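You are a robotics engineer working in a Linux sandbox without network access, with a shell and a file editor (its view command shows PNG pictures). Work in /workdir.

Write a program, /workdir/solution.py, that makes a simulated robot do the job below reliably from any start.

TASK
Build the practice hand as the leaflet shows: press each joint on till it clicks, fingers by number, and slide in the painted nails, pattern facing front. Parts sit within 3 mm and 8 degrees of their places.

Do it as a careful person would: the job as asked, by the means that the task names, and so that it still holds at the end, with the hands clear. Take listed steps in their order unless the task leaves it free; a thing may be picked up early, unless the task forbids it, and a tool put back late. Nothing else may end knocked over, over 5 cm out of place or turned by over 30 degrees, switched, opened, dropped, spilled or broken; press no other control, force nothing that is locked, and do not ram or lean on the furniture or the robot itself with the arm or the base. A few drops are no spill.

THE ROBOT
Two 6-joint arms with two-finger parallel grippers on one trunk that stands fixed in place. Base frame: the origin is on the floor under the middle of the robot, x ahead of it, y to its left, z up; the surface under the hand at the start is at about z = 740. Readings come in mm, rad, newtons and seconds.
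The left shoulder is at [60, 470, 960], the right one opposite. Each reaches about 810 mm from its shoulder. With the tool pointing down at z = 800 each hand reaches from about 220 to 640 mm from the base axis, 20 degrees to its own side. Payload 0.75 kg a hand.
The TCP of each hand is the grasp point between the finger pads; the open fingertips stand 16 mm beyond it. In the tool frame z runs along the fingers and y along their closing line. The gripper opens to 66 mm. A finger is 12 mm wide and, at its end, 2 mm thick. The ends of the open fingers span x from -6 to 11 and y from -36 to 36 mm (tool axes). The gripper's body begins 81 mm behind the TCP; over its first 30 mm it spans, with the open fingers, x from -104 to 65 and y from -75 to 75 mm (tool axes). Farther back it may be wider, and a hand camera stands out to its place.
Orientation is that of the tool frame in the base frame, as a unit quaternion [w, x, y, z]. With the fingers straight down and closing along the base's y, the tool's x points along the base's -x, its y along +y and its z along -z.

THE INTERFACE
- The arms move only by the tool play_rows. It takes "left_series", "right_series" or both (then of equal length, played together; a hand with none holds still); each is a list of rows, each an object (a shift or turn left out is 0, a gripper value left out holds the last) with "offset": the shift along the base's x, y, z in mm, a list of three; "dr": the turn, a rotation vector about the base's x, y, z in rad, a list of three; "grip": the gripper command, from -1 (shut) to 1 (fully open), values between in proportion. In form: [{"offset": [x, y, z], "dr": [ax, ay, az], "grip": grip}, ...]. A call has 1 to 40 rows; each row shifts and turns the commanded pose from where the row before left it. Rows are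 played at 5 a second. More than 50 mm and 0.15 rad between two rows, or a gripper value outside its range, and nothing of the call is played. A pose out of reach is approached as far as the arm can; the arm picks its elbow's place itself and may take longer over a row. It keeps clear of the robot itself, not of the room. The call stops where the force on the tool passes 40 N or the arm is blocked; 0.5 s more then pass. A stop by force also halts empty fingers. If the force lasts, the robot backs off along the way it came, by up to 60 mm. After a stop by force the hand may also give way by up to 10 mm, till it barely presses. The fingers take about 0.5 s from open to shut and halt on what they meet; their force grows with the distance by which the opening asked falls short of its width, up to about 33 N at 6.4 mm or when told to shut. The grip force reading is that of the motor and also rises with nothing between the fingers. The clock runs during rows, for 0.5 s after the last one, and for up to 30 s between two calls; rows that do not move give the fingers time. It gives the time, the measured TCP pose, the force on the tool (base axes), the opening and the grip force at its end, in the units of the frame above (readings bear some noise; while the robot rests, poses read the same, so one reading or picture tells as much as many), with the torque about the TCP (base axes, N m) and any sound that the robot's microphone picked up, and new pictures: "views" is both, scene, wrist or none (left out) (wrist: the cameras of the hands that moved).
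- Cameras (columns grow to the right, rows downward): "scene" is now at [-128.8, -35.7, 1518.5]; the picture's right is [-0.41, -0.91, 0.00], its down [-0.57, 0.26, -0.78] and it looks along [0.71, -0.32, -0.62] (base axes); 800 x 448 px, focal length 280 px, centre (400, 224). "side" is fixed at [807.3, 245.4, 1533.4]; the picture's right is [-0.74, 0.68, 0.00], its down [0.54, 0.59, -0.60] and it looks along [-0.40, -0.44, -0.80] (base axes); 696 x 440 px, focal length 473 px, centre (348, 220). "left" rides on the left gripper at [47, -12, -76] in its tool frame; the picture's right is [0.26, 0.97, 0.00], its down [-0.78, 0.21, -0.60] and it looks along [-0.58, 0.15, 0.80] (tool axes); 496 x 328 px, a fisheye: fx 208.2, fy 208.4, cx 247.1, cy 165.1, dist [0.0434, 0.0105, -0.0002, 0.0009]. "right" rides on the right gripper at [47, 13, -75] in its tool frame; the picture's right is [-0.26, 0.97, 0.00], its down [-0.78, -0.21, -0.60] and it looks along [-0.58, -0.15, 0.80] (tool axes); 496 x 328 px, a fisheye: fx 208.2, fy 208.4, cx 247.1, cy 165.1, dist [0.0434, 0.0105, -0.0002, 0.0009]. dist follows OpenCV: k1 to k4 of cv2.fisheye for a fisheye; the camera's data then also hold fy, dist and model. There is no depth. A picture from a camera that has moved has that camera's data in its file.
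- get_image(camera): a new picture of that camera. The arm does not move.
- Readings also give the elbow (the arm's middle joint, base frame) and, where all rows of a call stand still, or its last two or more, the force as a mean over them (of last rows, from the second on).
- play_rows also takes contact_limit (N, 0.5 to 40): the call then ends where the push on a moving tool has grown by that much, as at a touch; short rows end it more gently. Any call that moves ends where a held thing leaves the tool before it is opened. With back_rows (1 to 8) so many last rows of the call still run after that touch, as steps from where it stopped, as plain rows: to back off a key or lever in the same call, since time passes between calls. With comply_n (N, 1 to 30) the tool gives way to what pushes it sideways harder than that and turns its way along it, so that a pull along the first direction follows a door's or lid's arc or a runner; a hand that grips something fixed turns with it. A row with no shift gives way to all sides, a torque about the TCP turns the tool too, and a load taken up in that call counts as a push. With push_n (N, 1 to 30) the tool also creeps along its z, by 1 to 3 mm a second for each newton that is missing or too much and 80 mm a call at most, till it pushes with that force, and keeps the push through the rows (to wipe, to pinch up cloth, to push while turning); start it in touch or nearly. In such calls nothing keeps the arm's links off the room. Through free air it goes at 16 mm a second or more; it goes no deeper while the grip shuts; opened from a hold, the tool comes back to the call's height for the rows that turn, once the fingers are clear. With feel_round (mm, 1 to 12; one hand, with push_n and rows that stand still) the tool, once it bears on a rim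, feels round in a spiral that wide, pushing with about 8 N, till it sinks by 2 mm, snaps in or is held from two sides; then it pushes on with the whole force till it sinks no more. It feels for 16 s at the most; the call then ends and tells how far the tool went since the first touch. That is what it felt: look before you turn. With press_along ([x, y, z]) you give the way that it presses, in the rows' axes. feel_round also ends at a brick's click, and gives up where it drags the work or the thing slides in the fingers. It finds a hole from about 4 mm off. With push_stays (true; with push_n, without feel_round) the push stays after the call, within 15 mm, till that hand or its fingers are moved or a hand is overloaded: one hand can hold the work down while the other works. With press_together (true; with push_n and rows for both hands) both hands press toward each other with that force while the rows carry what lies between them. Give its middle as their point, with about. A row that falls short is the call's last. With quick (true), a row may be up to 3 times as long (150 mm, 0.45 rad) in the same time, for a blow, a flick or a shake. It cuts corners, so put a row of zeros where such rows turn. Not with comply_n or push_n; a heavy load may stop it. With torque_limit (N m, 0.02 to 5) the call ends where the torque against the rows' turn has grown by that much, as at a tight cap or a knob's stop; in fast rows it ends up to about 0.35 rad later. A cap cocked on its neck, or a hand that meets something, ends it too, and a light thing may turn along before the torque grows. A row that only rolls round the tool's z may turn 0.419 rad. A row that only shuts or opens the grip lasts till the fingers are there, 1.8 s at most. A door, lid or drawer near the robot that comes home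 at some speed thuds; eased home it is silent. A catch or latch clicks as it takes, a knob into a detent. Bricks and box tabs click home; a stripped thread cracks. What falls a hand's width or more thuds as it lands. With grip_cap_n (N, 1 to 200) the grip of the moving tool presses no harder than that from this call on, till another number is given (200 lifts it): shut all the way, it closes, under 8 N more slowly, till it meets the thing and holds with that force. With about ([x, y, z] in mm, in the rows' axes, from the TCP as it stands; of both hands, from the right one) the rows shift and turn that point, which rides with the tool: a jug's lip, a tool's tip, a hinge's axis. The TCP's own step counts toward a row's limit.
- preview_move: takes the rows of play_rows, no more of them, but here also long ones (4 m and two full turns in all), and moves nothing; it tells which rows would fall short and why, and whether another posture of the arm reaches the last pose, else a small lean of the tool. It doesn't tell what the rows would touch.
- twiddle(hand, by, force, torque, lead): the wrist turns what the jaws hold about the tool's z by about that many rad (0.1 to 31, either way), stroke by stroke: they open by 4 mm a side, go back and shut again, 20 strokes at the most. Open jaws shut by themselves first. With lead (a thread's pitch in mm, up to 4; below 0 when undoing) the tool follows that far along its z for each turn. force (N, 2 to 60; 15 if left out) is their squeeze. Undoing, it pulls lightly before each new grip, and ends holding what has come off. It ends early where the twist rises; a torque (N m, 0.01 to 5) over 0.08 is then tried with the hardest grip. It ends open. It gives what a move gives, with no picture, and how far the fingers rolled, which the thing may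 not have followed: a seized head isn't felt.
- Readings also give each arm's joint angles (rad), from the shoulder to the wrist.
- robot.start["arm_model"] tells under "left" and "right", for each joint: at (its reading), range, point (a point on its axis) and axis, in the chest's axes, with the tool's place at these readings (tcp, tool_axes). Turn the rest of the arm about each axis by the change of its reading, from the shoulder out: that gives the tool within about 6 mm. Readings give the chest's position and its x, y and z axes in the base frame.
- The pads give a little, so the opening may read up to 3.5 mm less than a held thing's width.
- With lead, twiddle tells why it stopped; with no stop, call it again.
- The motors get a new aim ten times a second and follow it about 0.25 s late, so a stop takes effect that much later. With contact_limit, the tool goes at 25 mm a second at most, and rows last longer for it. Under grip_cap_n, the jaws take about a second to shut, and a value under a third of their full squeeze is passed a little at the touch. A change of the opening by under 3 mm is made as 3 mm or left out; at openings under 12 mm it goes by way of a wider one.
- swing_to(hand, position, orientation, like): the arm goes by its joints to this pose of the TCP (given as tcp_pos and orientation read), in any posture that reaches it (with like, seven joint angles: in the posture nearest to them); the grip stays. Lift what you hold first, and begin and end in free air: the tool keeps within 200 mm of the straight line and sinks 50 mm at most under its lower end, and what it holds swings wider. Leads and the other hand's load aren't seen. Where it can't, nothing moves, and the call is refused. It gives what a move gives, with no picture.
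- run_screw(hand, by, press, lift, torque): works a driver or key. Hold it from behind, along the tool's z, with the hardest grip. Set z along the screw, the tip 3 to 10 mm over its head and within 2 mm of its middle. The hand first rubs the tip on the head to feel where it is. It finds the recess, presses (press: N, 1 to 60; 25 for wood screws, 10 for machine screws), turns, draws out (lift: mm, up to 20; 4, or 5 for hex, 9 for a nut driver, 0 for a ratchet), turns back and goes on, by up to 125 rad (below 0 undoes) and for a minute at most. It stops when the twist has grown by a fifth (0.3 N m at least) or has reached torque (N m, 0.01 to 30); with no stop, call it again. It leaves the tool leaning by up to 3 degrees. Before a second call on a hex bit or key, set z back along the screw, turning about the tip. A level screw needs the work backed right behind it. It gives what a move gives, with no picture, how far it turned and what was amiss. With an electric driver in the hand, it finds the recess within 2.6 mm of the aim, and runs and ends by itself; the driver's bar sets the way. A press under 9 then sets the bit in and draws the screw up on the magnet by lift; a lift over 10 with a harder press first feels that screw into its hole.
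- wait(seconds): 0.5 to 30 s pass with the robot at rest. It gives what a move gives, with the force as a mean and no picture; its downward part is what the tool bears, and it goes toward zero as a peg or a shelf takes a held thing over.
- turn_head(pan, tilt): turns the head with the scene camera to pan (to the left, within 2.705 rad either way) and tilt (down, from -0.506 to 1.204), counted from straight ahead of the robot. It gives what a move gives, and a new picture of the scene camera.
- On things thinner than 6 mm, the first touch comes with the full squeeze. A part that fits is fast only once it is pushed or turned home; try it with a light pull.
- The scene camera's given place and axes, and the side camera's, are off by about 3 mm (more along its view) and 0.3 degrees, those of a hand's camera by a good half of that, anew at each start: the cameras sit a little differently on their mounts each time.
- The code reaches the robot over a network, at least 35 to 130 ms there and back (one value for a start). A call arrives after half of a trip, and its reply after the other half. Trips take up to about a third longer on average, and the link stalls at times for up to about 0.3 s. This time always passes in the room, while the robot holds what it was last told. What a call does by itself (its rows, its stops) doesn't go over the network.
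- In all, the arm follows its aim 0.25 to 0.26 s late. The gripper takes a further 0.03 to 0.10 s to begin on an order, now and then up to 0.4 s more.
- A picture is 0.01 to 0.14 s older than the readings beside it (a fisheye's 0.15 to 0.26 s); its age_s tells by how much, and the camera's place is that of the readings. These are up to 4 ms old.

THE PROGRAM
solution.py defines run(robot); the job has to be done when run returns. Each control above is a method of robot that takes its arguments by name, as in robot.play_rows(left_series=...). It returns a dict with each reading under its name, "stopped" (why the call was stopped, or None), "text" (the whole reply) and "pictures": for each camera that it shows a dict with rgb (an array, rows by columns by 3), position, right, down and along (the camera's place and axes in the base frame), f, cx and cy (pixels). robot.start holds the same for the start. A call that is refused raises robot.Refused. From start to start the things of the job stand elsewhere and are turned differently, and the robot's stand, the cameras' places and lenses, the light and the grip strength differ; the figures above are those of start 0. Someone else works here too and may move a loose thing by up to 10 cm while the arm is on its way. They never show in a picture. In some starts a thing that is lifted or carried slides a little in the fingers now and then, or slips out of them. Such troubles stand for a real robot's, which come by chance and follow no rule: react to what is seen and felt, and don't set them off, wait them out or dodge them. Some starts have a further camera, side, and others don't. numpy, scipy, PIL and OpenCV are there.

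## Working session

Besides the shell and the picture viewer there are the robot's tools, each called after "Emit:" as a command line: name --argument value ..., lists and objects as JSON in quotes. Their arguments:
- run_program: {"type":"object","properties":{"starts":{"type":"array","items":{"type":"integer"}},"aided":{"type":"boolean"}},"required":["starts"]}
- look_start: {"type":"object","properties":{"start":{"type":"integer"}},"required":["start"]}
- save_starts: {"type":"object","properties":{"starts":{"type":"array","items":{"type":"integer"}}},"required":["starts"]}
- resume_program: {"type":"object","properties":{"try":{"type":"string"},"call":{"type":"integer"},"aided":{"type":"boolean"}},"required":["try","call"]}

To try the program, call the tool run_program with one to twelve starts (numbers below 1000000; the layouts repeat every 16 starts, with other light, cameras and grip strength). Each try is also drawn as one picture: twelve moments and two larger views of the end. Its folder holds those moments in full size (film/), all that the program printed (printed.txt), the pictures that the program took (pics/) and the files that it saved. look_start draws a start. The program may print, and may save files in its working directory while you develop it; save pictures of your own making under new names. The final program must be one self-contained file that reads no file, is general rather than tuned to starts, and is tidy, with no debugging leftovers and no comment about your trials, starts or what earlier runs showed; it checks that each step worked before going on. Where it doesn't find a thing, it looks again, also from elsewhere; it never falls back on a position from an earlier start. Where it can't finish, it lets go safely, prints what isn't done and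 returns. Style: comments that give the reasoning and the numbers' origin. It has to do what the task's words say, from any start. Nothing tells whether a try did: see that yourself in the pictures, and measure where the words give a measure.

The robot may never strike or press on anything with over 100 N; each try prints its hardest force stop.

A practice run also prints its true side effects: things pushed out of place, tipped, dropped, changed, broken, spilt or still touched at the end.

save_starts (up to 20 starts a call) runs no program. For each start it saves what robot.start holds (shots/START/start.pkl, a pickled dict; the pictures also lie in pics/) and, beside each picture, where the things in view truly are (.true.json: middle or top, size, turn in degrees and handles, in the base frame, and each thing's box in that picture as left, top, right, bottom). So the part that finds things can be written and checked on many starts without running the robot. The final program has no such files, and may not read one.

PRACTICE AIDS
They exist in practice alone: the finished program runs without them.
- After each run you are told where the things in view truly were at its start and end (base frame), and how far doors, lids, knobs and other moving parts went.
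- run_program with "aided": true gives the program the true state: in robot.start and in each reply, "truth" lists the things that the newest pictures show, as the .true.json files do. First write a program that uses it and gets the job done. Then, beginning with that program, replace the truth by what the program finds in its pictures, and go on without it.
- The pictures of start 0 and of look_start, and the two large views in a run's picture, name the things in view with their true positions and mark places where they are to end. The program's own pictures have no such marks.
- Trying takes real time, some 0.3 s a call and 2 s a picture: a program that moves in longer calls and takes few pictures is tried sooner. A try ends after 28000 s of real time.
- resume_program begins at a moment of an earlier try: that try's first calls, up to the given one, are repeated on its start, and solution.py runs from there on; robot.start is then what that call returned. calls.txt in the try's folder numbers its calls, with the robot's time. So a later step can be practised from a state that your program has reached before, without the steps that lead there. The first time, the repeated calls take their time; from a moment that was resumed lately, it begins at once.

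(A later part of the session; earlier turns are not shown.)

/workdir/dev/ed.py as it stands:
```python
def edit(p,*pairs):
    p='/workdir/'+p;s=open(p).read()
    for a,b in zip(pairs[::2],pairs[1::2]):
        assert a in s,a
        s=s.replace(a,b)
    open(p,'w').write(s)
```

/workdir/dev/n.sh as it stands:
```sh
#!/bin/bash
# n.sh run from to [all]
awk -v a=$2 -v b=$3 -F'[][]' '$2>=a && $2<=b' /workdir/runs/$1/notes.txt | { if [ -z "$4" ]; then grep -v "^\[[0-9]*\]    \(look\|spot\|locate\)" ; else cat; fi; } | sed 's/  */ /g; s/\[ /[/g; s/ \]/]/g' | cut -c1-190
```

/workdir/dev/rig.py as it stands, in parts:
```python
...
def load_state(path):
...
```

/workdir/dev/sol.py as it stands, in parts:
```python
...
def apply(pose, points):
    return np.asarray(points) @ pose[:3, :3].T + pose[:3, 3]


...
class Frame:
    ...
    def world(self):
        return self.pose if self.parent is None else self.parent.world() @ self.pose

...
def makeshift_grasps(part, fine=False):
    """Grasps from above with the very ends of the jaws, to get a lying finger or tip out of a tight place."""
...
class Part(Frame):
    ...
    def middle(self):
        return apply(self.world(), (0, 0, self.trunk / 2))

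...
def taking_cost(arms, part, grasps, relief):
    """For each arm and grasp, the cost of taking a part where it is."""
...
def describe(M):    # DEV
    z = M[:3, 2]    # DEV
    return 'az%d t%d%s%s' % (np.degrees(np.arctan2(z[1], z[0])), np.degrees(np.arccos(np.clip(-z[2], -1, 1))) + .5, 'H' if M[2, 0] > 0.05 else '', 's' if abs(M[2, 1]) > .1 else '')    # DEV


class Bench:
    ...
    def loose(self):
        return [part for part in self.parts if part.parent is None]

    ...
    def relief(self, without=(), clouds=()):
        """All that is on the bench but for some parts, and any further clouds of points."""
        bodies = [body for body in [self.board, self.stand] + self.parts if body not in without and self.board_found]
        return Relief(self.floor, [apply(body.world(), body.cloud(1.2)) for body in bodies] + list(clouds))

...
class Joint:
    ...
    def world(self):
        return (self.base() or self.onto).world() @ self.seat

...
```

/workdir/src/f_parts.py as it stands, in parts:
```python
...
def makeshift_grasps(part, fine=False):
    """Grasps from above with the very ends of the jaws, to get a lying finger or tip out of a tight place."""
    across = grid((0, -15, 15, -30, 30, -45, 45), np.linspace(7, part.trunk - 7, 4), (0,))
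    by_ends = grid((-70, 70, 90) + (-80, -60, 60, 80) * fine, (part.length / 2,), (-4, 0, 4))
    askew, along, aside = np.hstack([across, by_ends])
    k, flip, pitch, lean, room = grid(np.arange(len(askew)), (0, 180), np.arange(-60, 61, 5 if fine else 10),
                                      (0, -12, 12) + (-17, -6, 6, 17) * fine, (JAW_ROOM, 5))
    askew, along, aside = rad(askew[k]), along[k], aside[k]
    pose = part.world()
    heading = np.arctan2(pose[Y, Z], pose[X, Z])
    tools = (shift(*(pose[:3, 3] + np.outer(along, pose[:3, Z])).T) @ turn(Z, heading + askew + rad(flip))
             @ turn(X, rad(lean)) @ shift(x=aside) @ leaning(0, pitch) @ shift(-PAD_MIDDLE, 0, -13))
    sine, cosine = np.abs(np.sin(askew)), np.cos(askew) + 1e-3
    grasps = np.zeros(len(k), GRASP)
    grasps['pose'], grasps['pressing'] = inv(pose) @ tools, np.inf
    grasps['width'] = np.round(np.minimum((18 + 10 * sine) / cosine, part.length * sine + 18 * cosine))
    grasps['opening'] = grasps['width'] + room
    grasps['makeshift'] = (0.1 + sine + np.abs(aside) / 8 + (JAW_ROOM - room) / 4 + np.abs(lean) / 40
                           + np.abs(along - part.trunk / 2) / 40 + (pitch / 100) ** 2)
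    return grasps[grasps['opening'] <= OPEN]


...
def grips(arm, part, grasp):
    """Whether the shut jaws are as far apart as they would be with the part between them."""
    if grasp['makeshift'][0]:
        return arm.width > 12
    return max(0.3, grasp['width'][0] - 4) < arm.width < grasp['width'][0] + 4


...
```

```bash
cd /workdir; dev/n.sh 059_start26 0 2000 | grep -v '^\[[0-9]*\] \(to\|bear\|seat\|miss\|watch\|in hand\|gripped\|reached\|check\|confirm\|found\|TEXT ..heard\) *' | cut -c1-150
```

```text
[44] ===== cuff t=135
[44] cuff [483.8 157. 758.7] left 3.8 az18 t0 [3.5 0. 21.]
[58] put [0.7 -0.1 1.5 -0.6 -0.6 0.2] [-3. 5.9 0.9] at [335. 25. 750.8] az113 t1
[60] cuff [335. 25. 750.8] right 1.2 az104 t45 [3.2 -0. 21.1]
[99] on cuff [0.5 0.3 0.1 0.9 0.5 -0.6]
[102] ===== palm t=241
[102] palm [590. 125.9 790.3] left 3.4 az-89 t45 [-0.4 0. 73.3]
[118] put [1.1 -0.8 -0.1 -0.4 -0.7 0.6] [0.1 1. 2.9] at [390. -60. 782.6] az-105 t44
[120] palm [390. -60. 782.6] right 0.8 az75 t52 [1. -0. 73.2]
[163] on palm [-0.5 -0.9 -0.2 0.4 0.7 -0.5] click
[166] ===== finger 1 t=359
[166] finger 1 [452.9 -270. 757.4] right 5.6 az38 t5 [0. 11. 10.5]
[171] replan 0.3 inf [1.5 -9.9 -8.6 73.4 13.8 5.]
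[171] finger 1 [451.9 -269.9 757.3] right 6.2 az10 t10 [-12.9 2.9 13.9] makeshift
[183] put [0.2 -0.8 -0.8 1. -0.7 -0.1] [0.9 0.2 4.9] at [335. -60. 748.9] az91 t10 lying
[185] finger 1 [335. -60. 748.9] right 2.8 az90 t45 [0. 10.3 25.3]
[199] put [-0.4 0.8 -0.4 -0.5 0.1 -0.3] [-4.7 -2.8 1.9] at [335. 25. 753.9] az119 t45H
[201] finger 1 [335. 25. 753.9] left 0.1 az-120 t37 [-0.2 -0.1 20.1]
[237] on finger 1 [0.2 0.7 0.8 0.7 -0. 0.5] click
[240] ===== finger 2 t=506
[240] finger 2 [492.4 -137. 756.1] right 3.7 az78 t30H [0. 7.8 22.5]
[255] put [1.3 1.3 -0.3 -0.3 0.6 -0.9] [-3.2 -3.9 4.5] at [335. 25. 761.8] az102 t61
[257] finger 2 [335. 25. 761.8] left 0.7 az-90 t52 [-0.5 -1.7 27.8]
[291] on finger 2 [0.2 -0.1 0.3 -0.9 -0.1 1.4] click
[294] ===== finger 3 t=623
[294] finger 3 [476. -315. 774.4] right 1.3 az59 t45 [0.9 -0.5 20.]
[336] on finger 3 [-0.6 0.3 0.6 -1. -0.5 -1.] click
[339] ===== finger 4 t=701
[339] finger 4 [476.3 -195.1 771.8] right 0.7 az89 t52 [1.8 -0. 19.8]
[378] on finger 4 [-0.1 -0.3 0.5 -0.8 0. -1.6] click
[381] ===== finger 5 t=774
[381] finger 5 [476.2 -235. 765.4] right 0.1 az74 t37 [0.2 -0.1 20.1]
[418] on finger 5 [-0.1 -0.8 0.3 -0.7 0.3 1.2] click
[421] ===== tip 1 t=845
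[421] tip [575.4 -209.4 757.2] right 7.1 az-10 t10H [5. 12.4 19.1] makeshift
[436] put [0.8 0.1 0.6 0.9 -0.8 -0.1] [-0.1 0. 7.2] at [335. -60. 748.8] az110 t2 lying
[438] tip [335. -60. 748.8] right 3.4 az105 t53 [0. 9.4 26.7]
[452] put [0.4 -0.4 0.7 0.5 -0.9 -0.3] [-3.6 -5. 2.1] at [335. 25. 757.6] az134 t38H
[454] tip [335. 25. 757.6] left 0.8 az-135 t52 [-1.8 0. 19.8]
[488] held up [-0.3 -0. 23.2] [0. -0.3 -0. 0.3 2.1 -0.7]
[490] REFUSED 2.0
[496] put [-0.2 -0.2 0.1 0.2 0.2 -0.1] [-2.4 3.3 4.] at [335. 25. 757.6] az-121 t50
[498] ===== tip 1 t=995
[498] tip [522.2 -236.7 757.1] right 6.5 az91 t30 [-0.7 12.9 3.1] makeshift
[513] put [1.3 -0.5 0.4 -1.2 0.5 -0.3] [-2.8 -5.9 3.7] at [335. 110. 748.8] az60 t33 lying
[515] tip [335. 110. 748.8] left 3.2 az-119 t53 [0. 9.4 26.7]
[530] put [1.7 -1.2 0.3 -0.8 -0.9 0.7] [5.7 -2.2 6.4] at [390. 195. 757.6] az-179 t37H
[532] tip [390. 195. 757.6] left 0.7 az-90 t45 [-1.1 0. 20.]
[559] held up [-0.2 -0.1 32.2] [0.1 -0.2 -0. -0.1 1.1 -1.]
[561] REFUSED 3.0
[567] put [0.7 -1.5 0.9 -0.3 0. 0.2] [-2.4 4. 3.6] at [390. 25. 757.6] az0 t44
[569] ===== tip 1 t=1146
[569] tip [550.7 -377.7 749.6] right 6.8 az-28 t40H [7.9 -0.5 39.2] makeshift
[580] TROUBLE the jaws missed the tip
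[582] ===== tip 1 t=1191
[591] tip [550.3 -384.9 749.3] right 7.1 az-60 t20H [10.7 5.9 34.] makeshift
[599] TROUBLE the jaws missed the tip
[601] ===== tip 1 t=1236
[627] tip [545.5 -400.1 749.3] right 6.8 az-64 t30H [9.5 -0.7 37.8] makeshift
[646] put [1.8 0.7 0.9 -0.1 0.2 0.4] [2.6 -1.2 4.8] at [390. -60. 748.8] az113 t34Hs lying
[648] tip [390. -60. 748.8] right 3.7 az90 t45 [9.9 2.7 25.3]
[650] replan 0.2 inf [-12.1 0.6 -2.4 -0.1 -41. -0.4]
[650] tip [384.7 -59.5 748.8] right 5.0 az92 t53 [8.2 -4.7 26.7]
[664] put [-0. -0.2 -0.3 -1. 0.9 -0.4] [-2.8 -7.2 3.] at [390. 110. 757.6] az48 t38H
[666] tip [390. 110. 757.6] left 0.7 az-105 t52 [-1.8 0. 19.8]
[707] held up [-0.3 -0.1 13.9] [0.1 -0.3 -0. 1.8 1.9 -0.4]
[709] REFUSED 5.0
[715] put [0.2 -0.2 0.2 0.2 -0.2 0.1] [0.4 1.8 3.3] at [335. 110. 757.6] az-135 t51
[717] ===== tip 1 t=1472
[717] tip [526. 90.3 757.5] left 5.8 az-50 t26 [0. 11.3 17.5]
[731] put [0.6 0.3 0.1 -1. -0.7 0.2] [-0.4 -1.2 4.9] at [390. 195. 748.8] az65 t31 lying
[733] tip [390. 195. 748.8] left 3.2 az-119 t53 [0. 9.4 26.7]
[747] put [-0. 0.8 1. 0.8 0.7 0.4] [-3.4 4.5 4.1] at [335. 195. 757.6] az121 t37H
[749] tip [335. 195. 757.6] left 0.7 az-149 t52 [-1.8 0. 19.8]
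[793] on tip 1 [0.1 0. 0.7 1.2 -0. 0.] click
[796] ===== tip 5 t=1637
[796] tip [335. 110. 757.6] right 1.0 az44 t37 [0.2 -0. 20.1]
[841] on tip 5 [-0.7 0.2 0.8 1. 1.1 -0.3] click
[844] ===== tip 2 t=1719
[844] tip [335. 25. 757.6] left 2.0 az-120 t60 [-2.6 0. 25.5]
[882] on tip 2 [0.7 0.6 0.4 1.3 -1.5 -0.2] click
[885] ===== tip 4 t=1795
[885] tip [705.5 -339.3 749.6] right 9.5 az-29 t35H [10. 9. 18.8] makeshift
[890] replan 2.3 inf [-0.7 -1.2 0.1 3.8 -1.2 1.7]
[890] tip [705.1 -339.7 749.6] right 9.6 az-27 t35H [14.2 8.5 20.1] makeshift
[905] put [1.3 2.1 2.9 0.5 -0.6 0.5] [0.1 1.9 6.8] at [390. -145. 748.8] az83 t37H lying
[907] tip [390. -145. 748.8] right 3.6 az0 t45 [0. 10.3 19.3]
[922] put [0.6 1.2 1.6 0.3 -0.4 0.8] [-4.4 -1.2 4.9] at [390. -145. 757.6] az76 t45H
[924] tip [390. -145. 757.6] right 1.1 az-15 t45 [1.1 -0. 20.]
[962] on tip 4 [0.3 -0.2 -1.4 -0.4 -1.8 -0.5] click
[965] ===== tip 3 t=1965
[965] tip [390. 25. 757.6] right 3.7 az90 t30 [0. 0.5 20.1]
[980] put [0.6 -0.5 0.2 -0.4 0.3 -0.4] [-1.8 -4.3 2.6] at [335. -60. 757.6] az13 t31
[982] tip [335. -60. 757.6] right 1.3 az104 t52 [1.8 -0. 19.8]
[1015] on tip 3 [-0.5 -0.2 0.3 -1.6 -0.8 0.8] click
[1018] ===== nail 1 t=2070
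[1018] nail 1 [606.2 -235.2 769.] right 11.7 az89 t52 [5.7 -0. 40.9]
[1054] on nail 3 [0.8 -0.3 -0.7 1.6 0.1 -1.6] meanwhile
[1057] nail 1 [541.7 -30.4 958.9] left 1.3 az-92 t68 [-8. 0. 39.]
[1090] on nail 1 [-1.8 -1.5 0.1 -0.8 1.8 -0.9]
[1094] ===== nail 2 t=2198
[1094] nail 2 [606.1 -315.2 769.] right 11.5 az89 t30 [2. -0. 42.4]
[1127] on nail [1.2 -0.1 0.4 0.7 0.1 -0.3] meanwhile
[1130] nail 2 [606.2 -235.2 769.] right 9.6 az89 t45 [4.6 -0. 41.5]
[1166] on nail 5 [1.1 -0.2 0.2 0.6 -1.1 1.2] meanwhile
[1169] nail 2 [539.4 -80.5 940.9] right 4.0 az88 t52 [5.7 -0. 40.9]
[1199] TEXT ['right hand out of reach, approached as far as the arm can: row 3 (row 3: the arm is stretched; short by 5.0 mm and 0.0 rad)'] None
[1199] TROUBLE the right hand was stopped: out of reach
[1201] ===== nail 2 t=2386
[1226] on nail 3 [0.7 -0.6 -0.2 0.3 -1.4 -0.6] meanwhile
[1229] nail 2 [541.9 -29.8 958.8] left 1.5 az-91 t68 [-8. 0. 39.]
[1265] on nail 2 [-1.8 -0.7 0.1 -0.5 -1. -1.6]
[1269] ===== nail 4 t=2496
[1269] nail 4 [606.4 -155.2 769.] right 3.1 az89 t45 [4.6 -0. 41.5]
[1313] on nail 4 [0.4 0.1 -0.6 -0.1 -0.3 -0.]
[1317] ===== nail 3 t=2577
[1317] nail 3 [606.3 -195.2 769.] right 3.9 az89 t60 [6.9 -0. 40.]
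[1356] on nail [-0.3 0.3 0.5 1.9 -1.2 0.8] meanwhile
[1359] nail 3 [606.3 -195.2 769.] right 3.2 az89 t52 [5.7 -0. 40.9]
[1393] on nail 3 [1. -0.7 -1. -0. 1.3 -0.7]
[1397] ===== nail 5 t=2713
[1397] nail 5 [606.2 -275.2 769.] right 5.1 az89 t30 [2. -0. 42.4]
[1429] on nail [0.1 1.1 2.5 1.6 0.5 0.5] meanwhile
[1432] nail 5 [606.2 -235.2 769.] right 1.7 az89 t45 [4.6 -0. 41.5]
[1467] on nail 5 [-0. 0.1 0.2 0.8 0. -1.3]
```

View /workdir/runs/059_start26/film.png

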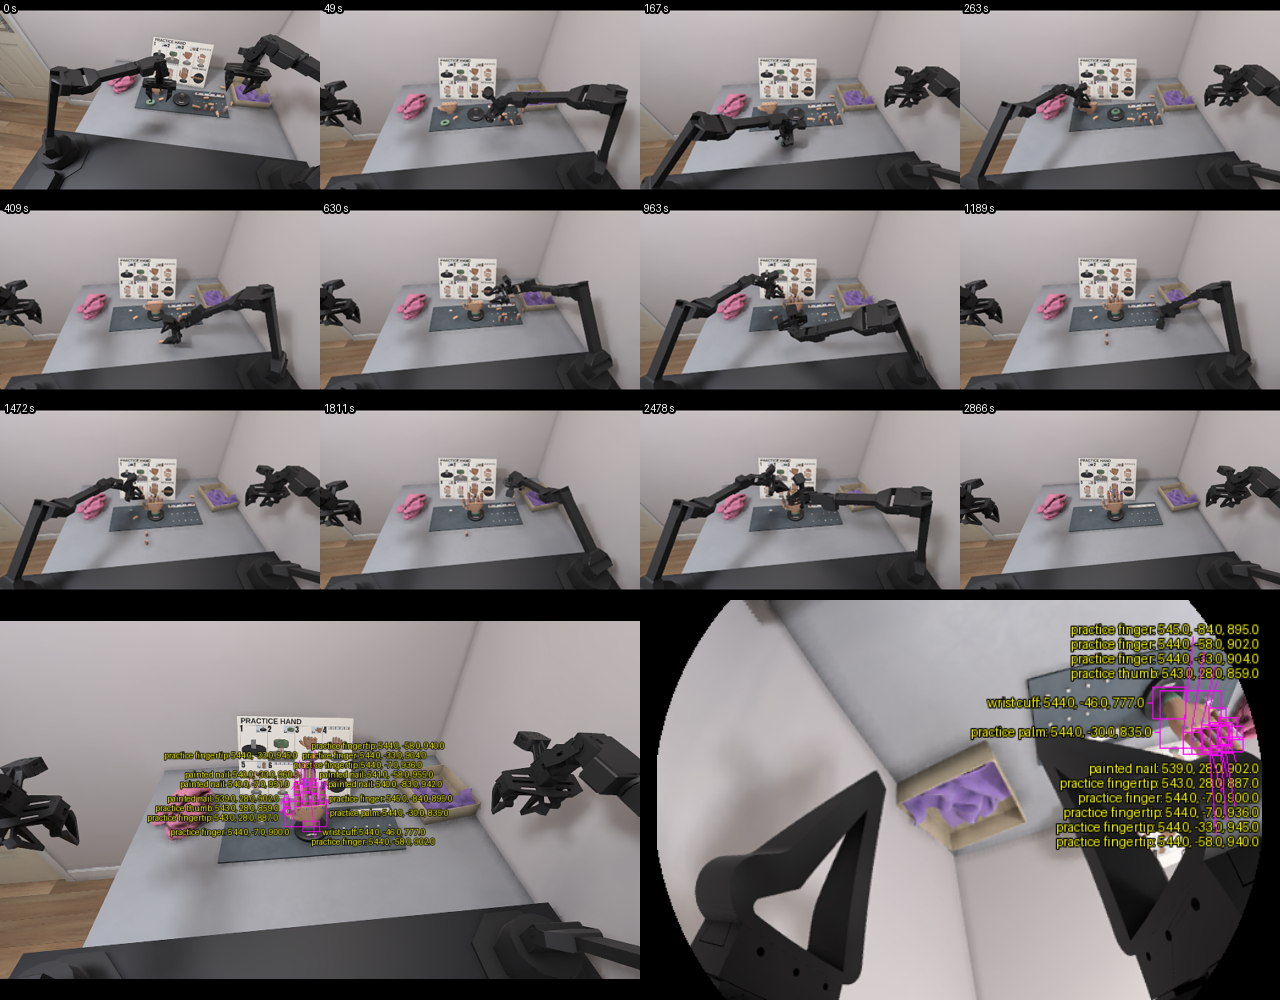

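```bash
cd /workdir; dev/n.sh 059_start26 569 600 all | cut -c1-170; dev/n.sh 059_start26 1169 1226 | cut -c1-150; dev/n.sh 059_start27 0 2000 | grep -n "TROUBLE\|replan\|gone\|LAG\|again\|held up" | cut -c1-150
```

```text
[569] ===== tip 1 t=1146
[569] tip [550.7 -377.7 749.6] right 6.8 az-28 t40H [7.9 -0.5 39.2] makeshift
[572] look r board 118/131 [0.3 0.4 0.3 0.2 -0.1 -0.] stand [-0.7 -0.3 -0.5]
[574] look r board 96/111 [0.5 0.1 -0.2 -0.1 0.1 -0.1] stand [-0.7 -0.3 -0.5]
[574] locate tip 54/63 [0.5 1.1 -0.8 1.4 -1.1 22.4] [51, -1, -15, -12, 14, 16, 30, 27, 57, 50, 34, -20, 53]
[578] reached [-0.2 -0.3 -0.4 -0.3 0.5 -0.2] [-2.7 -1.3 2.5]
[579] gripped 9.5 [-1.9 -1.2 3.2]
[580] TROUBLE the jaws missed the tip
[582] ===== tip 1 t=1191
[585] look r board 96/120 [0.4 0.1 -0.7 0.2 -0.2 -0.] stand [-0.7 -0.3 -0.5]
[587] look r board 138/175 stand 24/27 palm 12/12 [1.6 0.9 -1. 0.1 -0.2 0.2] stand [-0.8 0.3 -0.4]
[589] look r board 149/183 stand 27/27 palm 17/17 finger2 6/7 finger4 7/12 finger5 23/25 [1. 0.8 -0.3 -0. -0.1 0.1] stand [-1. 0.8 0.3]
[591] look r board 123/144 [0.1 0.9 -0.1 0.1 -0.2 0.] stand [-1. 0.8 0.3]
[591] spot [554. -386.] tip 165 0.89
[591] found tip [550.3 -384.9 749.3] lying
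[591] tip [550.3 -384.9 749.3] right 7.1 az-60 t20H [10.7 5.9 34.] makeshift
[593] look r board 145/181 [1.1 0.3 0.7 -0.1 0.3 0.] stand [-1. 0.8 0.3]
[593] locate tip 47/50 [0. -0.7 -0.6 -0.3 0.2 8.] [39, 6, -26, -27, -10, 19, 2, 38, 40, 27, 20, -20, 37]
[597] reached [-0.7 -0.6 -0.4 0.1 0.4 0.1] [1.9 1. 0.9]
[598] gripped 8.2 [2.7 1.6 2.6]
[599] TROUBLE the jaws missed the tip
[1169] nail 2 [539.4 -80.5 940.9] right 4.0 az88 t52 [5.7 -0. 40.9]
[1176] reached [-0.4 0.7 1.9 -0.4 0.4 -0.4] [1.7 2. 1.3]
[1177] gripped 1.0 [4.8 1.5 4.]
[1179] in hand [2.9 -0.5 -1.1 -0.6 -2.4 0.8]
[1182] watch az-59 t48 160.0
[1185] miss [-2.8 5.8 0.3 1.4 1.3 0.9]
[1188] miss [1.5 2.4 -0.2 1.1 0.2 0.2]
[1199] TEXT ['right hand out of reach, approached as far as the arm can: row 3 (row 3: the arm is stretched; short by 5.0 mm and 0.0 rad)'] None
[1199] TROUBLE the right hand was stopped: out of reach
[1201] ===== nail 2 t=2386
[1205] watch az-59 t48 160.0
[1208] miss [1.4 -2.6 2.2 -0.1 -0.1 2.5]
[1211] miss [-3.5 1.4 -2.5 0.8 0.5 0.6]
[1218] check [-0.5 -0.5 -1.5 1.5 -0.2 0.9]
[1219] to 15.0 [-0.3 -1.6 15.] [8. 5.2 0.5] owed 0.0
[1220] to 13.0 [0.5 -0.3 11.4] [3.5 1.2 2.] owed 0.0
[1221] to 9.4 [0.5 0.9 9.9] [1.8 1. 2.1] owed 0.5
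[1222] to 7.9 [0.4 -0.2 6.9] [5.6 4.2 1.4] owed 0.0
[1223] to 2.9 [0.7 0.1 3.9] [4.9 2.8 1.5] owed 0.9
[1224] to 0.0 [-0.1 0. 0.2] [3.5 1.9 1.1] owed 1.2
[1225] seat [-0.1 -0.4 -0.1] [-5.5 -2.6 2.2]
[1226] on nail 3 [0.7 -0.6 -0.2 0.3 -1.4 -0.6] meanwhile
66:[155] replan 0.3 3.4 [-0.4 0.7 -0.3 -2. 0. 2.3]
190:[403] gone tip [564.6 -174.5 756.9]
191:[403] TROUBLE the tip is not where it was
258:[556] held up [0.1 -0.1 16.5] [0.1 0.1 -0. -1.5 1.6 -0.1]
285:[630] held up [-0.3 -0.2 19.7] [0.2 -0.3 -0. -1. 1.5 -1.]
295:[662] replan 0.0 inf [1.7 3.4 -18.8 4.9 179.4 -0.]
384:[827] replan 0.3 inf [2.7 -3.7 -1.1 20.6 19.4 -3.4]
```

```bash
cd /workdir/dev; python off.py 059_start26 572 573 574 575 594 595 -t locate -s 4 -z 50 -c 3
```

```text
(no output)
```

View /workdir/v/a.png

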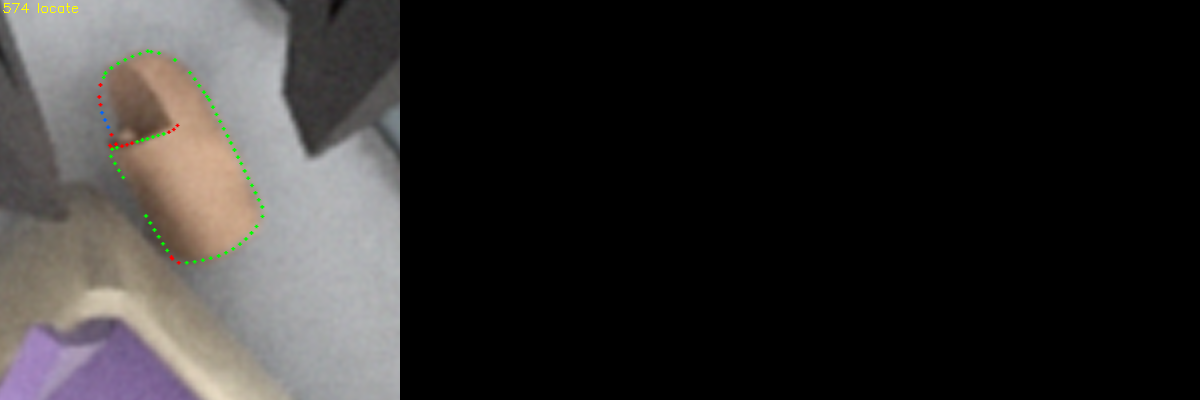

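```bash
cd /workdir/dev; python - <<'E'
from off import *
s=load_state('059_start26/s0569.pkl');p=min((p for p in s.loose()),key=lambda p:norm(p.middle()-(550,-378,749)))
print(p.pose)
G=makeshift_grasps(p);rel=s.relief([p]);c=taking_cost(s.arms[:1],p,G,rel)[0]
for k in np.argsort(c)[:12]:
    g=G[k];pad=apply(g['pose'],(PAD_MIDDLE,0,13));print('%.2f'%c[k],g['makeshift'].round(2),describe(p.world()@g['pose']),'pad',pad,'close',g['pose'][:3,1],g['width'],g['opening'])
E
dev=1; /workdir/dev/n.sh 059_start27 400 425 all | cut -c1-160
```

```text
[[   0.12    0.2    -0.97  567.84]
 [   0.4     0.89    0.23 -381.77]
 [   0.91   -0.41    0.03  749.08]
 [   0.      0.      0.      1.  ]]
0.79 0.79 az-28 t40H pad [ 0.   0.  28.3] close [-0.41 -0.88  0.26] 21.0 30.0
0.88 0.88 az-28 t50 pad [ 0.   0.  28.3] close [ 0.41  0.88 -0.26] 21.0 30.0
0.91 0.91 az-43 t20H pad [-0.   0.  28.3] close [-0.37 -0.78  0.5 ] 27.0 36.0
0.94 0.94 az-58 t20H pad [ 0.   0.  21.2] close [-0.31 -0.64  0.71] 35.0 44.0
0.96 0.96 az-43 t30 pad [ 0.   0.  28.3] close [ 0.37  0.78 -0.5 ] 27.0 36.0
0.96 0.96 az-43 t30H pad [-0.   0.  28.3] close [-0.37 -0.78  0.5 ] 27.0 36.0
0.99 0.99 az-58 t30 pad [ 0.   0.  21.2] close [ 0.31  0.64 -0.71] 35.0 44.0
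0.99 0.99 az-58 t30H pad [ 0.   0.  21.2] close [-0.31 -0.64  0.71] 35.0 44.0
1.00 0.7 az-28 t50 pad [ 0.   0.  21.2] close [ 0.41  0.88 -0.26] 21.0 30.0
1.02 0.72 az-28 t30 pad [ 0.   0.  28.3] close [ 0.41  0.88 -0.26] 21.0 30.0
1.02 0.72 az-28 t30H pad [ 0.   0.  28.3] close [-0.41 -0.88  0.26] 21.0 30.0
1.03 1.03 az-43 t40H pad [ 0.   0.  28.3] close [-0.37 -0.78  0.5 ] 27.0 36.0
[400] look l board 48/58 stand 13/13 palm 122/150 finger2 27/38 finger3 52/57 finger1 39/42 finger4 52/53 finger5 33/38 [-0. 0.3 -0.4 0. 0.1 -0.1] stand [-1.1 -
[400] ===== tip 1 t=839
[400] tip [564.6 -174.5 756.9] right 6.8 az101 t20H [3.9 10.9 14.4] makeshift
[403] look r board 222/233 stand 33/39 [0.9 -0.1 0.7 0. 0.5 0.] stand [-0.2 -0.5 0.8]
[403] gone tip [564.6 -174.5 756.9]
[403] TROUBLE the tip is not where it was
[405] ===== tip 1 t=857
[407] look r board 187/197 stand 48/63 palm 73/85 [-0.5 -0.3 0.3 -0. -0.1 -0.] stand [-0.5 -0.6 0.6]
[409] look r board 257/284 stand 55/55 palm 15/15 finger5 12/14 [-0.2 -0.4 0.4 0.1 0. -0.1] stand [-0.8 0.4 1.2]
[411] look r board 185/210 stand 60/61 palm 22/22 finger3 6/6 finger4 22/24 finger5 36/42 [0.1 -0.1 -0.8 -0.1 0. 0.1] stand [0.2 -0.5 0.8]
[413] look r board 215/218 stand 46/48 palm 11/11 finger5 14/24 [0.2 -0.2 0.5 0.1 -0. -0.] stand [-0.5 0. 0.8]
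[413] spot [578. -226.] tip 108 0.93
[413] found tip [576.8 -223.4 757.] lying
[413] tip [576.8 -223.4 757.] right 6.4 az-54 t10 [0.4 13.4 27.1] makeshift
[415] look r board 209/242 [0.4 0.2 1.1 -0.1 0.3 -0.1] stand [-0.5 0. 0.8]
[415] locate tip 39/39 [0.1 0. -0.1 -0.1 -0.9 1.1] [38, -31, -59, -49, -32, -44, 18, 32, 36, 17, 5, -32]
[419] reached [2.1 0.4 0.1 -0.1 0.5 -0.1] [-8.1 -4.6 1.5]
[420] gripped 17.7 [-6.8 -2.9 1.7]
[422] look r board 146/178 [0. -0.2 -0. 0. -0. 0.] stand [-0.5 0. 0.8]
[422] locate tip 40/47 [0.6 0.7 0. 0.7 -1.5 -3.3] [30, -14, -30, -83, -33, -34, -4, 28, 11, -2, -40, -45]
[422] in hand [1.2 -0.6 -0.5 -3. -1. 2.]
[424] look r board 34/34 stand 31/41 palm 12/12 [-0.4 -0.3 0.5 -0.1 -0. -0.] stand [-0.6 -0.4 0.9]
[424] locate tip 39/45 [-0.1 0.1 0.2 -0.4 -0.3 -0.6]
```

```bash
cd /workdir; python - <<'E'
import sys;sys.path.insert(0,'/workdir/dev')
from ed import edit
edit('src/f_parts.py',
"""                           + np.abs(along - part.trunk / 2) / 40 + (pitch / 100) ** 2)
""","""                           + np.abs(along - part.trunk / 2) / 40 + (pitch / 100) ** 2)
    grasps['makeshift'] += (part.kind == 'tip') * (along > 23)    # its crown tapers, and is only 8 mm thick
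""","        return arm.width > 12\n","        return arm.width > 5\n")
E
python dev/build.py
```

```text
(no output)
```

Emit:
run_program --starts '[28,30,31,36]' --aided true

```text
start 28: the program ran to its end; ended at 2241 s after 1151 calls; force stops 0; side effects: none; picture: runs/060_start28/film.png
truly, at the start (base frame, mm): wrist cuff middle [512.0, 74.0, 759.0], turned -131.0 degrees; painted nail middle [605.0, -198.0, 769.0], turned -90.0 degrees; practice palm middle [588.0, 138.0, 795.0], turned -90.0 degrees; practice thumb middle [475.0, -292.0, 756.0], turned 84.0 degrees; practice fingertip middle [636.0, -181.0, 757.0], turned -110.0 degrees; practice finger middle [475.0, -158.0, 774.0], turned -90.0 degrees; practice fingertip middle [538.0, -198.0, 766.0], turned -90.0 degrees; practice finger middle [461.0, -338.0, 756.0], turned 89.0 degrees; practice fingertip middle [550.0, -231.0, 757.0], turned -128.0 degrees; practice finger middle [475.0, -198.0, 776.0], turned -90.0 degrees; practice fingertip middle [616.0, -346.0, 757.0], turned 96.0 degrees; practice finger middle [475.0, -238.0, 770.0], turned -90.0 degrees; practice fingertip middle [691.0, -187.0, 749.0], turned -28.0 degrees; practice stand middle [543.0, -48.0, 778.0], turned -90.0 degrees; practice work board middle [543.0, -48.0, 753.0], turned -90.0 degrees
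truly, at the end (base frame, mm): wrist cuff middle [545.0, -48.0, 777.0], turned -92.0 degrees; painted nail middle [543.0, 25.0, 902.0], turned -92.0 degrees; painted nail middle [542.0, -10.0, 950.0], turned -88.0 degrees; painted nail middle [541.0, -36.0, 960.0], turned -95.0 degrees; painted nail middle [540.0, -61.0, 955.0], turned -93.0 degrees; painted nail middle [540.0, -87.0, 942.0], turned -86.0 degrees; practice palm middle [545.0, -33.0, 835.0], turned -92.0 degrees; practice thumb middle [547.0, 25.0, 859.0], turned -90.0 degrees; practice fingertip middle [547.0, 25.0, 887.0], turned -90.0 degrees; practice finger middle [546.0, -10.0, 900.0], turned -91.0 degrees; practice fingertip middle [546.0, -10.0, 936.0], turned -95.0 degrees; practice finger middle [545.0, -36.0, 904.0], turned -92.0 degrees; practice fingertip middle [545.0, -36.0, 945.0], turned -91.0 degrees; practice finger middle [544.0, -61.0, 902.0], turned -92.0 degrees; practice fingertip middle [544.0, -61.0, 940.0], turned -93.0 degrees; practice finger middle [544.0, -87.0, 895.0], turned -93.0 degrees
Trouble: the tip is not where it was
The hand is built.
calls 1151 real 3631 s cpu 143

start 30: the program ran to its end; ended at 1724 s after 820 calls; force stops 0; side effects: ph tip is still touched; picture: runs/060_start30/film.png
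truly, at the start (base frame, mm): wrist cuff middle [507.0, 111.0, 759.0], turned 70.0 degrees; painted nail middle [605.0, -238.0, 769.0], turned -90.0 degrees; painted nail middle [605.0, -318.0, 769.0], turned -90.0 degrees; painted nail middle [605.0, -198.0, 769.0], turned -90.0 degrees; painted nail middle [605.0, -158.0, 769.0], turned -90.0 degrees; painted nail middle [605.0, -278.0, 769.0], turned -90.0 degrees; practice palm middle [588.0, 138.0, 795.0], turned -90.0 degrees; practice thumb middle [394.0, -260.0, 748.0], turned 101.0 degrees; practice fingertip middle [541.0, -135.0, 757.0], turned -149.0 degrees; practice finger middle [486.0, -137.0, 756.0], turned -161.0 degrees; practice fingertip middle [580.0, -130.0, 757.0], turned 111.0 degrees; practice finger middle [475.0, -318.0, 779.0], turned -90.0 degrees; practice fingertip middle [577.0, -201.0, 757.0], turned 21.0 degrees; practice finger middle [481.0, -183.0, 756.0], turned -112.0 degrees; practice fingertip middle [667.0, -162.0, 749.0], turned -174.0 degrees; practice finger middle [475.0, -238.0, 770.0], turned -90.0 degrees
truly, at the end (base frame, mm): wrist cuff middle [542.0, -48.0, 777.0], turned -89.0 degrees; painted nail middle [605.0, -239.0, 769.0], turned -90.0 degrees; painted nail middle [605.0, -319.0, 769.0], turned -90.0 degrees; painted nail middle [605.0, -199.0, 769.0], turned -90.0 degrees; painted nail middle [605.0, -158.0, 769.0], turned -90.0 degrees; painted nail middle [605.0, -279.0, 769.0], turned -90.0 degrees; practice palm middle [541.0, -32.0, 835.0], turned -88.0 degrees; practice thumb middle [539.0, 25.0, 859.0], turned -87.0 degrees; practice fingertip middle [539.0, 25.0, 887.0], turned -88.0 degrees; practice finger middle [541.0, -10.0, 900.0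], turned -89.0 degrees; practice fingertip middle [540.0, -10.0, 936.0], turned -90.0 degrees; practice finger middle [541.0, -35.0, 904.0], turned -86.0 degrees; practice fingertip middle [391.0, 29.0, 758.0], turned -76.0 degrees; practice finger middle [542.0, -61.0, 902.0], turned -86.0 degrees; practice fingertip middle [388.0, -52.0, 775.0], turned -98.0 degrees; practice finger middle [543.0, -86.0, 895.0], turned -90.0 degrees
Trouble: there is no clear way for the right hand
Trouble: there is no clear way for the right hand
Trouble: there is no clear way for the right hand
Trouble: there is no clear way for the right hand
Trouble: there is no clear way for the right hand
Trouble: there is no clear way for the right hand
Trouble: there is no clear way for the right hand
Trouble: there is no clear way for the right hand
Trouble: there is no clear way for the right hand
Trouble: there is no clear way for the right hand
Trouble: there is no clear way for the right hand
Trouble: there is no clear way for the right hand
Trouble: there is no clear way for the right hand
Trouble: there is no clear way for the right hand
Trouble: there is no clear way for the right hand
Trouble: there is no clear way for the right hand
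stopped early
calls 820 real 2618 s cpu 154

start 31: the program ran to its end; ended at 3096 s after 1476 calls; force stops 0; side effects: none; picture: runs/060_start31/film.png
truly, at the start (base frame, mm): wrist cuff middle [487.0, 151.0, 759.0], turned 82.0 degrees; painted nail middle [605.0, -238.0, 769.0], turned -90.0 degrees; painted nail middle [605.0, -318.0, 769.0], turned -90.0 degrees; painted nail middle [605.0, -198.0, 769.0], turned -90.0 degrees; painted nail middle [605.0, -158.0, 769.0], turned -90.0 degrees; practice palm middle [588.0, 138.0, 795.0], turned -90.0 degrees; practice thumb middle [420.0, -284.0, 748.0], turned 26.0 degrees; practice fingertip middle [512.0, -200.0, 757.0], turned 18.0 degrees; practice finger middle [461.0, -145.0, 756.0], turned -90.0 degrees; practice fingertip middle [546.0, -218.0, 757.0], turned -123.0 degrees; practice finger middle [475.0, -318.0, 779.0], turned -90.0 degrees; practice fingertip middle [462.0, -103.0, 757.0], turned -78.0 degrees; practice finger middle [475.0, -198.0, 776.0], turned -90.0 degrees; practice fingertip middle [727.0, -334.0, 749.0], turned 45.0 degrees; practice finger middle [475.0, -238.0, 770.0], turned -90.0 degrees; practice fingertip middle [664.0, -353.0, 750.0], turned 70.0 degrees
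truly, at the end (base frame, mm): wrist cuff middle [541.0, -48.0, 777.0], turned -90.0 degrees; painted nail middle [537.0, 26.0, 902.0], turned -89.0 degrees; painted nail middle [537.0, -10.0, 951.0], turned -91.0 degrees; painted nail middle [537.0, -35.0, 960.0], turned -87.0 degrees; painted nail middle [538.0, -61.0, 955.0], turned -89.0 degrees; painted nail middle [538.0, -86.0, 942.0], turned -88.0 degrees; practice palm middle [542.0, -32.0, 835.0], turned -89.0 degrees; practice thumb middle [541.0, 25.0, 859.0], turned -89.0 degrees; practice fingertip middle [541.0, 25.0, 887.0], turned -89.0 degrees; practice finger middle [541.0, -10.0, 900.0], turned -89.0 degrees; practice fingertip middle [541.0, -10.0, 936.0], turned -90.0 degrees; practice finger middle [542.0, -35.0, 904.0], turned -88.0 degrees; practice fingertip middle [542.0, -35.0, 945.0], turned -89.0 degrees; practice finger middle [542.0, -60.0, 902.0], turned -89.0 degrees; practice fingertip middle [542.0, -60.0, 940.0], turned -90.0 degrees; practice finger middle [542.0, -86.0, 895.0], turned -89.0 degrees
Trouble: the finger 1 was in the jaws the wrong way
Trouble: the finger 1 was not found
Trouble: the finger 1 was not found
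Trouble: the finger 1 was not found
Trouble: the finger 1 is not where it was
Trouble: the finger 1 is not where it was
The hand is built.
calls 1476 real 4425 s cpu 218

start 36: the program ran to its end; ended at 2036 s after 1056 calls; force stops 0; side effects: none; picture: runs/060_start36/film.png
truly, at the start (base frame, mm): wrist cuff middle [499.0, 63.0, 759.0], turned 16.0 degrees; painted nail middle [605.0, -238.0, 769.0], turned -90.0 degrees; painted nail middle [605.0, -318.0, 769.0], turned -90.0 degrees; painted nail middle [605.0, -278.0, 769.0], turned -90.0 degrees; practice palm middle [588.0, 138.0, 795.0], turned -90.0 degrees; practice thumb middle [377.0, -273.0, 748.0], turned -173.0 degrees; practice fingertip middle [538.0, -158.0, 766.0], turned -90.0 degrees; practice finger middle [475.0, -158.0, 774.0], turned -90.0 degrees; practice fingertip middle [573.0, -209.0, 757.0], turned -146.0 degrees; practice finger middle [457.0, -321.0, 756.0], turned -19.0 degrees; practice fingertip middle [538.0, -238.0, 766.0], turned -90.0 degrees; practice finger middle [475.0, -198.0, 776.0], turned -90.0 degrees; practice fingertip middle [678.0, -248.0, 749.0], turned 14.0 degrees; practice finger middle [475.0, -238.0, 770.0], turned -90.0 degrees; practice fingertip middle [511.0, -362.0, 750.0], turned 59.0 degrees; practice stand middle [543.0, -48.0, 778.0], turned -90.0 degrees
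truly, at the end (base frame, mm): wrist cuff middle [544.0, -50.0, 777.0], turned -93.0 degrees; painted nail middle [543.0, 23.0, 902.0], turned -91.0 degrees; painted nail middle [541.0, -13.0, 951.0], turned -92.0 degrees; painted nail middle [540.0, -38.0, 960.0], turned -90.0 degrees; painted nail middle [539.0, -62.0, 955.0], turned -95.0 degrees; painted nail middle [538.0, -89.0, 942.0], turned -92.0 degrees; practice palm middle [545.0, -35.0, 835.0], turned -92.0 degrees; practice thumb middle [547.0, 22.0, 859.0], turned -91.0 degrees; practice fingertip middle [547.0, 22.0, 887.0], turned -90.0 degrees; practice finger middle [545.0, -12.0, 900.0], turned -90.0 degrees; practice fingertip middle [545.0, -12.0, 936.0], turned -93.0 degrees; practice finger middle [545.0, -38.0, 904.0], turned -90.0 degrees; practice fingertip middle [544.0, -38.0, 945.0], turned -90.0 degrees; practice finger middle [544.0, -63.0, 902.0], turned -93.0 degrees; practice fingertip middle [544.0, -63.0, 940.0], turned -94.0 degrees; practice finger middle [543.0, -89.0, 895.0], turned -93.0 degrees
Trouble: the right hand was stopped: stopped in row 5 (right hand): the held thing left the tool; the commanded pose is now the measured one
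The hand is built.
calls 1056 real 3272 s cpu 122
```

```bash
cd /workdir; dev/n.sh 060_start30 560 2000 | grep -v '^\[[0-9]*\] \(to\|bear\|seat\|miss\|watch\|check\|confirm\|TEXT ..heard\) *' | cut -c1-150 | head -70; echo; dev/n.sh 060_start31 100 520 | grep -v '^\[[0-9]*\] \(to\|bear\|seat\|miss\|watch\|check\|confirm\|TEXT ..heard\) *' | cut -c1-150 | head -90
```

```text
[564] reached [-0.2 -0.4 -0.1 0.2 -0.2 0.] [-1.9 -4.4 2.6]
[565] gripped 18.0 [-2.2 -6.1 2.]
[567] in hand [-0.9 0.1 0.8 1.5 2.6 1.3]
[572] put [-0.4 0.7 0.4 -0.3 0.9 0.7] [0.5 0.8 2.7] at [390. 25. 757.6] az100 t54
[574] tip [390. 25. 757.6] right 0.3 az14 t45 [1.1 -0. 20.]
[580] reached [-0.6 -0. -1.2 -0. 0. 0.8] [0.7 1.3 0.9]
[581] gripped 16.8 [-0.9 -1.4 2.8]
[583] in hand [-0.7 0.1 -1.2 -0. -1.6 -0.5]
[621] on tip 5 [-0.2 0.2 0.9 1.2 1.6 -1.5] click
[624] ===== tip 2 t=1297
[624] tip [579.2 -204.9 756.9] right 7.0 az1 t10 [1.1 13.4 17.7] makeshift
[631] reached [-0.2 -0.2 -0.2 -0.1 0.4 -0.2] [2.2 0.7 1.7]
[632] gripped 36.8 [2.4 1.5 3.7]
[634] in hand [0.4 -0.5 -1.4 0.6 0.4 1.6]
[639] put [0.1 0.1 0.4 0.8 -0.4 -0.7] [0.6 -0.4 8.] at [335. -60. 748.8] az148 t13 lying
[641] tip [335. -60. 748.8] left 4.0 az-105 t53 [0. 9.4 26.7]
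[648] reached [-0.9 0.5 0.1 -0.2 -0.2 0.6] [-2.6 2.7 2.1]
[649] gripped 17.7 [-1.2 2. 2.4]
[651] in hand [0.4 0.3 0.5 1.1 -0.5 -0.6]
[656] put [0.8 -0.9 1.1 -0.9 -0.7 0.2] [-4.5 4.5 3.] at [335. 25. 757.6] az-150 t37H
[658] tip [335. 25. 757.6] right 1.4 az120 t52 [1.8 -0. 19.8]
[665] reached [-0.5 -0. 0.1 0.4 -0.1 0.3] [-3.9 -4.2 2.2]
[666] gripped 16.8 [-3.5 -4.4 2.3]
[668] in hand [0.9 -0.1 -1. -0.6 -1.9 -0.3]
[690] held up [-0.1 0. 16.5] [-0. -0.1 -0. -2.3 -0.4 -0.2]
[692] REFUSED 3.0
[698] put [0.7 0.7 0.7 0.5 -0.3 -0.5] [-3. -4.6 2.6] at [390. 25. 757.6] az105 t49
[700] ===== tip 2 t=1460
[700] tip [581.9 -132.9 756.8] right 7.4 az51 t30 [-2.2 12.8 3.3] makeshift
[710] reached [-0.2 -0.4 -0.2 -0.3 0.5 1.2] [-6.4 -3.2 1.7]
[711] gripped 17.7 [-4.3 -1.8 1.2]
[713] in hand [-4.9 0.4 1.2 -5.5 2.5 -26.]
[718] put [0.6 0.6 1. 0.5 -0.2 0.2] [-1.7 -4.2 4.6] at [335. 25. 748.8] az96 t34 lying
[720] tip [335. 25. 748.8] left 4.2 az-90 t53 [0. 9.4 20.7]
[728] reached [-0.3 0. -0.1 0.2 0.1 0.2] [-2.1 2.9 3.1]
[729] gripped 18.0 [-2.7 2.5 2.1]
[731] in hand [0.7 -0. 0.1 0.2 -1.1 0.5]
[736] put [0.1 -0.1 1.1 -0.9 -0.9 0.6] [-2.4 3.3 3.1] at [335. -60. 757.6] az-120 t38H
[738] tip [335. -60. 757.6] right 1.6 az149 t52 [1.8 -0. 19.8]
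[745] reached [0.2 0.1 -0. 0.5 -0.3 0.5] [-3.6 -2.2 2.8]
[746] gripped 16.8 [-5.2 -3.8 2.1]
[748] in hand [0.6 0.2 -1.1 -0.1 -2.5 0.1]
[774] on tip 2 [0.3 -0.8 1. 1.2 -1.3 -1.] click
[777] ===== tip 4 t=1618
[777] tip [669.4 -167.4 750.7] right 7.7 az17 t30 [-4.6 12.3 20.5] makeshift
[780] replan 0.5 inf [5.8 7.3 -1.1 -10.3 -22.9 -176.7]
[780] tip [667.2 -165.5 750.7] right 7.9 az18 t30 [3.2 12.8 14.8] makeshift
[784] reached [1.1 0.3 -0.4 0.1 0.5 0.1] [-8.8 -4.3 1.9]
[785] gripped 36.2 [-4.3 -1.5 1.8]
[787] in hand [2.6 0.1 -1.2 -2. -3. -0.9]
[792] LAG 4.4 [-5.7 -6.2 7.8]
[793] put [0.5 1.1 3.4 -0.4 0.4 -0.1] [-3. -4. 1.7] at [390. -60. 748.8] az103 t29s lying
[795] tip [390. -60. 748.8] right 3.1 az-14 t38H [0. 6.5 23.5]
[803] reached [-0.1 0.1 0.3 0.7 0. 0.2] [-0.6 -3. 1.4]
[804] gripped 18.0 [-2.2 -5. 1.5]
[806] in hand [-0.8 -0.3 0.7 -1. 2.7 -0.1]
[806] TROUBLE there is no clear way for the right hand
[808] ===== tip 4 t=1683
[808] TROUBLE there is no clear way for the right hand
[810] ===== tip 4 t=1689
[810] TROUBLE there is no clear way for the right hand
[812] ===== tip 4 t=1694
[812] TROUBLE there is no clear way for the right hand
[814] ===== tip 4 t=1699
[814] TROUBLE there is no clear way for the right hand
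[815] TROUBLE there is no clear way for the right hand
[815] ===== tip 4 t=1704
[815] TROUBLE there is no clear way for the right hand
[816] TROUBLE there is no clear way for the right hand
[816] ===== tip 4 t=1707

[106] reached [-0.2 0.1 -0.9 0.6 0.5 -1.2] [-5.9 1.8 1.7]
[107] gripped 28.1 [-1.4 1.5 2.4]
[109] in hand [-0.4 0. -1.4 -1.1 -0.4 -0.8]
[114] put [1.4 -0.6 -0.7 -1. -1.1 1.] [-0.3 0.5 3.6] at [390. -60. 782.6] az-91 t45
[116] palm [390. -60. 782.6] right 0.5 az89 t45 [0.4 -0. 73.3]
[123] reached [-0.3 -0.1 0.9 0.6 -0.2 -0.3] [0.7 -0.7 1.3]
[124] gripped 27.8 [1.4 -0.3 4.]
[126] in hand [0.5 -0.2 0.1 0.1 1. 0.2]
[154] on palm [-0.6 -0.7 0.1 1.3 0.8 1.2] click
[157] ===== finger 1 t=353
[157] finger 1 [664.3 -350.2 752.] right 6.9 az-35 t20H [2. 7.2 0.4] makeshift
[162] replan 0.4 6.1 [3.5 -2.5 0. 0.2 -0.1 0.5]
[162] finger 1 [667.9 -352.6 752.1] right 6.9 az-34 t30H [2.6 5.1 -5.2] makeshift
[166] reached [-0.6 -0.6 -1.3 0.5 -0. 1.2] [1.8 1. 1.2]
[167] gripped 18.2 [1.8 0.4 0.7]
[169] in hand [1.9 3.9 -1.9 24.2 -14.1 40.4]
[174] put [0.5 0.3 1.3 0.3 0. 0.2] [0.7 0.4 7.2] at [382.9 -61.3 763.6] az-77 t5
[176] TROUBLE the finger 1 was in the jaws the wrong way
[178] ===== finger 1 t=402
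[249] TROUBLE the finger 1 was not found
[251] ===== finger 1 t=586
[313] TROUBLE the finger 1 was not found
[315] ===== finger 1 t=748
[377] TROUBLE the finger 1 was not found
[379] ===== finger 1 t=909
[413] found finger 1 [404.9 -59.3 748.9] lying
[413] finger 1 [404.9 -59.3 748.9] right 6.2 az-95 t0 [8.4 9.9 8.] makeshift
[416] TROUBLE the finger 1 is not where it was
[418] ===== finger 1 t=1017
[476] found tip [730.3 -332.5 749.] lying
[476] found tip [515.8 -198.4 756.5] lying
[476] found tip [549.5 -215.9 756.9] lying
[476] found finger 1 [421.7 -278.9 748.8] lying
[476] found finger 2 [468.9 -143. 756.] lying
[476] found tip [465.1 -101.2 756.7] lying
[476] found tip [401.6 -60.1 749.] lying
[476] finger 1 [421.7 -278.9 748.8] right 5.6 az-47 t10H [0. 9.7 7.8]
[478] gone finger 1 [421.7 -278.9 748.8]
[478] TROUBLE the finger 1 is not where it was
[480] ===== finger 1 t=1169
[488] found finger 1 [326.6 -272.9 748.7] lying
[488] finger 1 [326.6 -272.9 748.7] right 4.0 az110 t32H [-6.7 -3.9 28.5]
[496] reached [-0.6 -0. 0.7 0.5 0.2 0.2] [-0.1 0.7 5.8]
[497] gripped 16.9 [-0.9 -1.6 7.]
[499] in hand [-0.5 0.7 0.6 3. -0.3 2.3]
[504] put [-0. -0.7 0.6 -0.8 0.4 -0.3] [-2.4 -4.3 2.3] at [335. 110. 753.9] az93 t59
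[506] finger 1 [335. 110. 753.9] left 0.4 az74 t37 [-0.2 -0.1 20.1]
[513] reached [-0.2 -0.3 0.5 0.5 0.3 0.2] [-3.3 5.9 3.]
[514] gripped 16.6 [-3.6 6.5 3.2]
[516] in hand [-0.6 0.1 0.9 0.7 -0.2 0.6]
```

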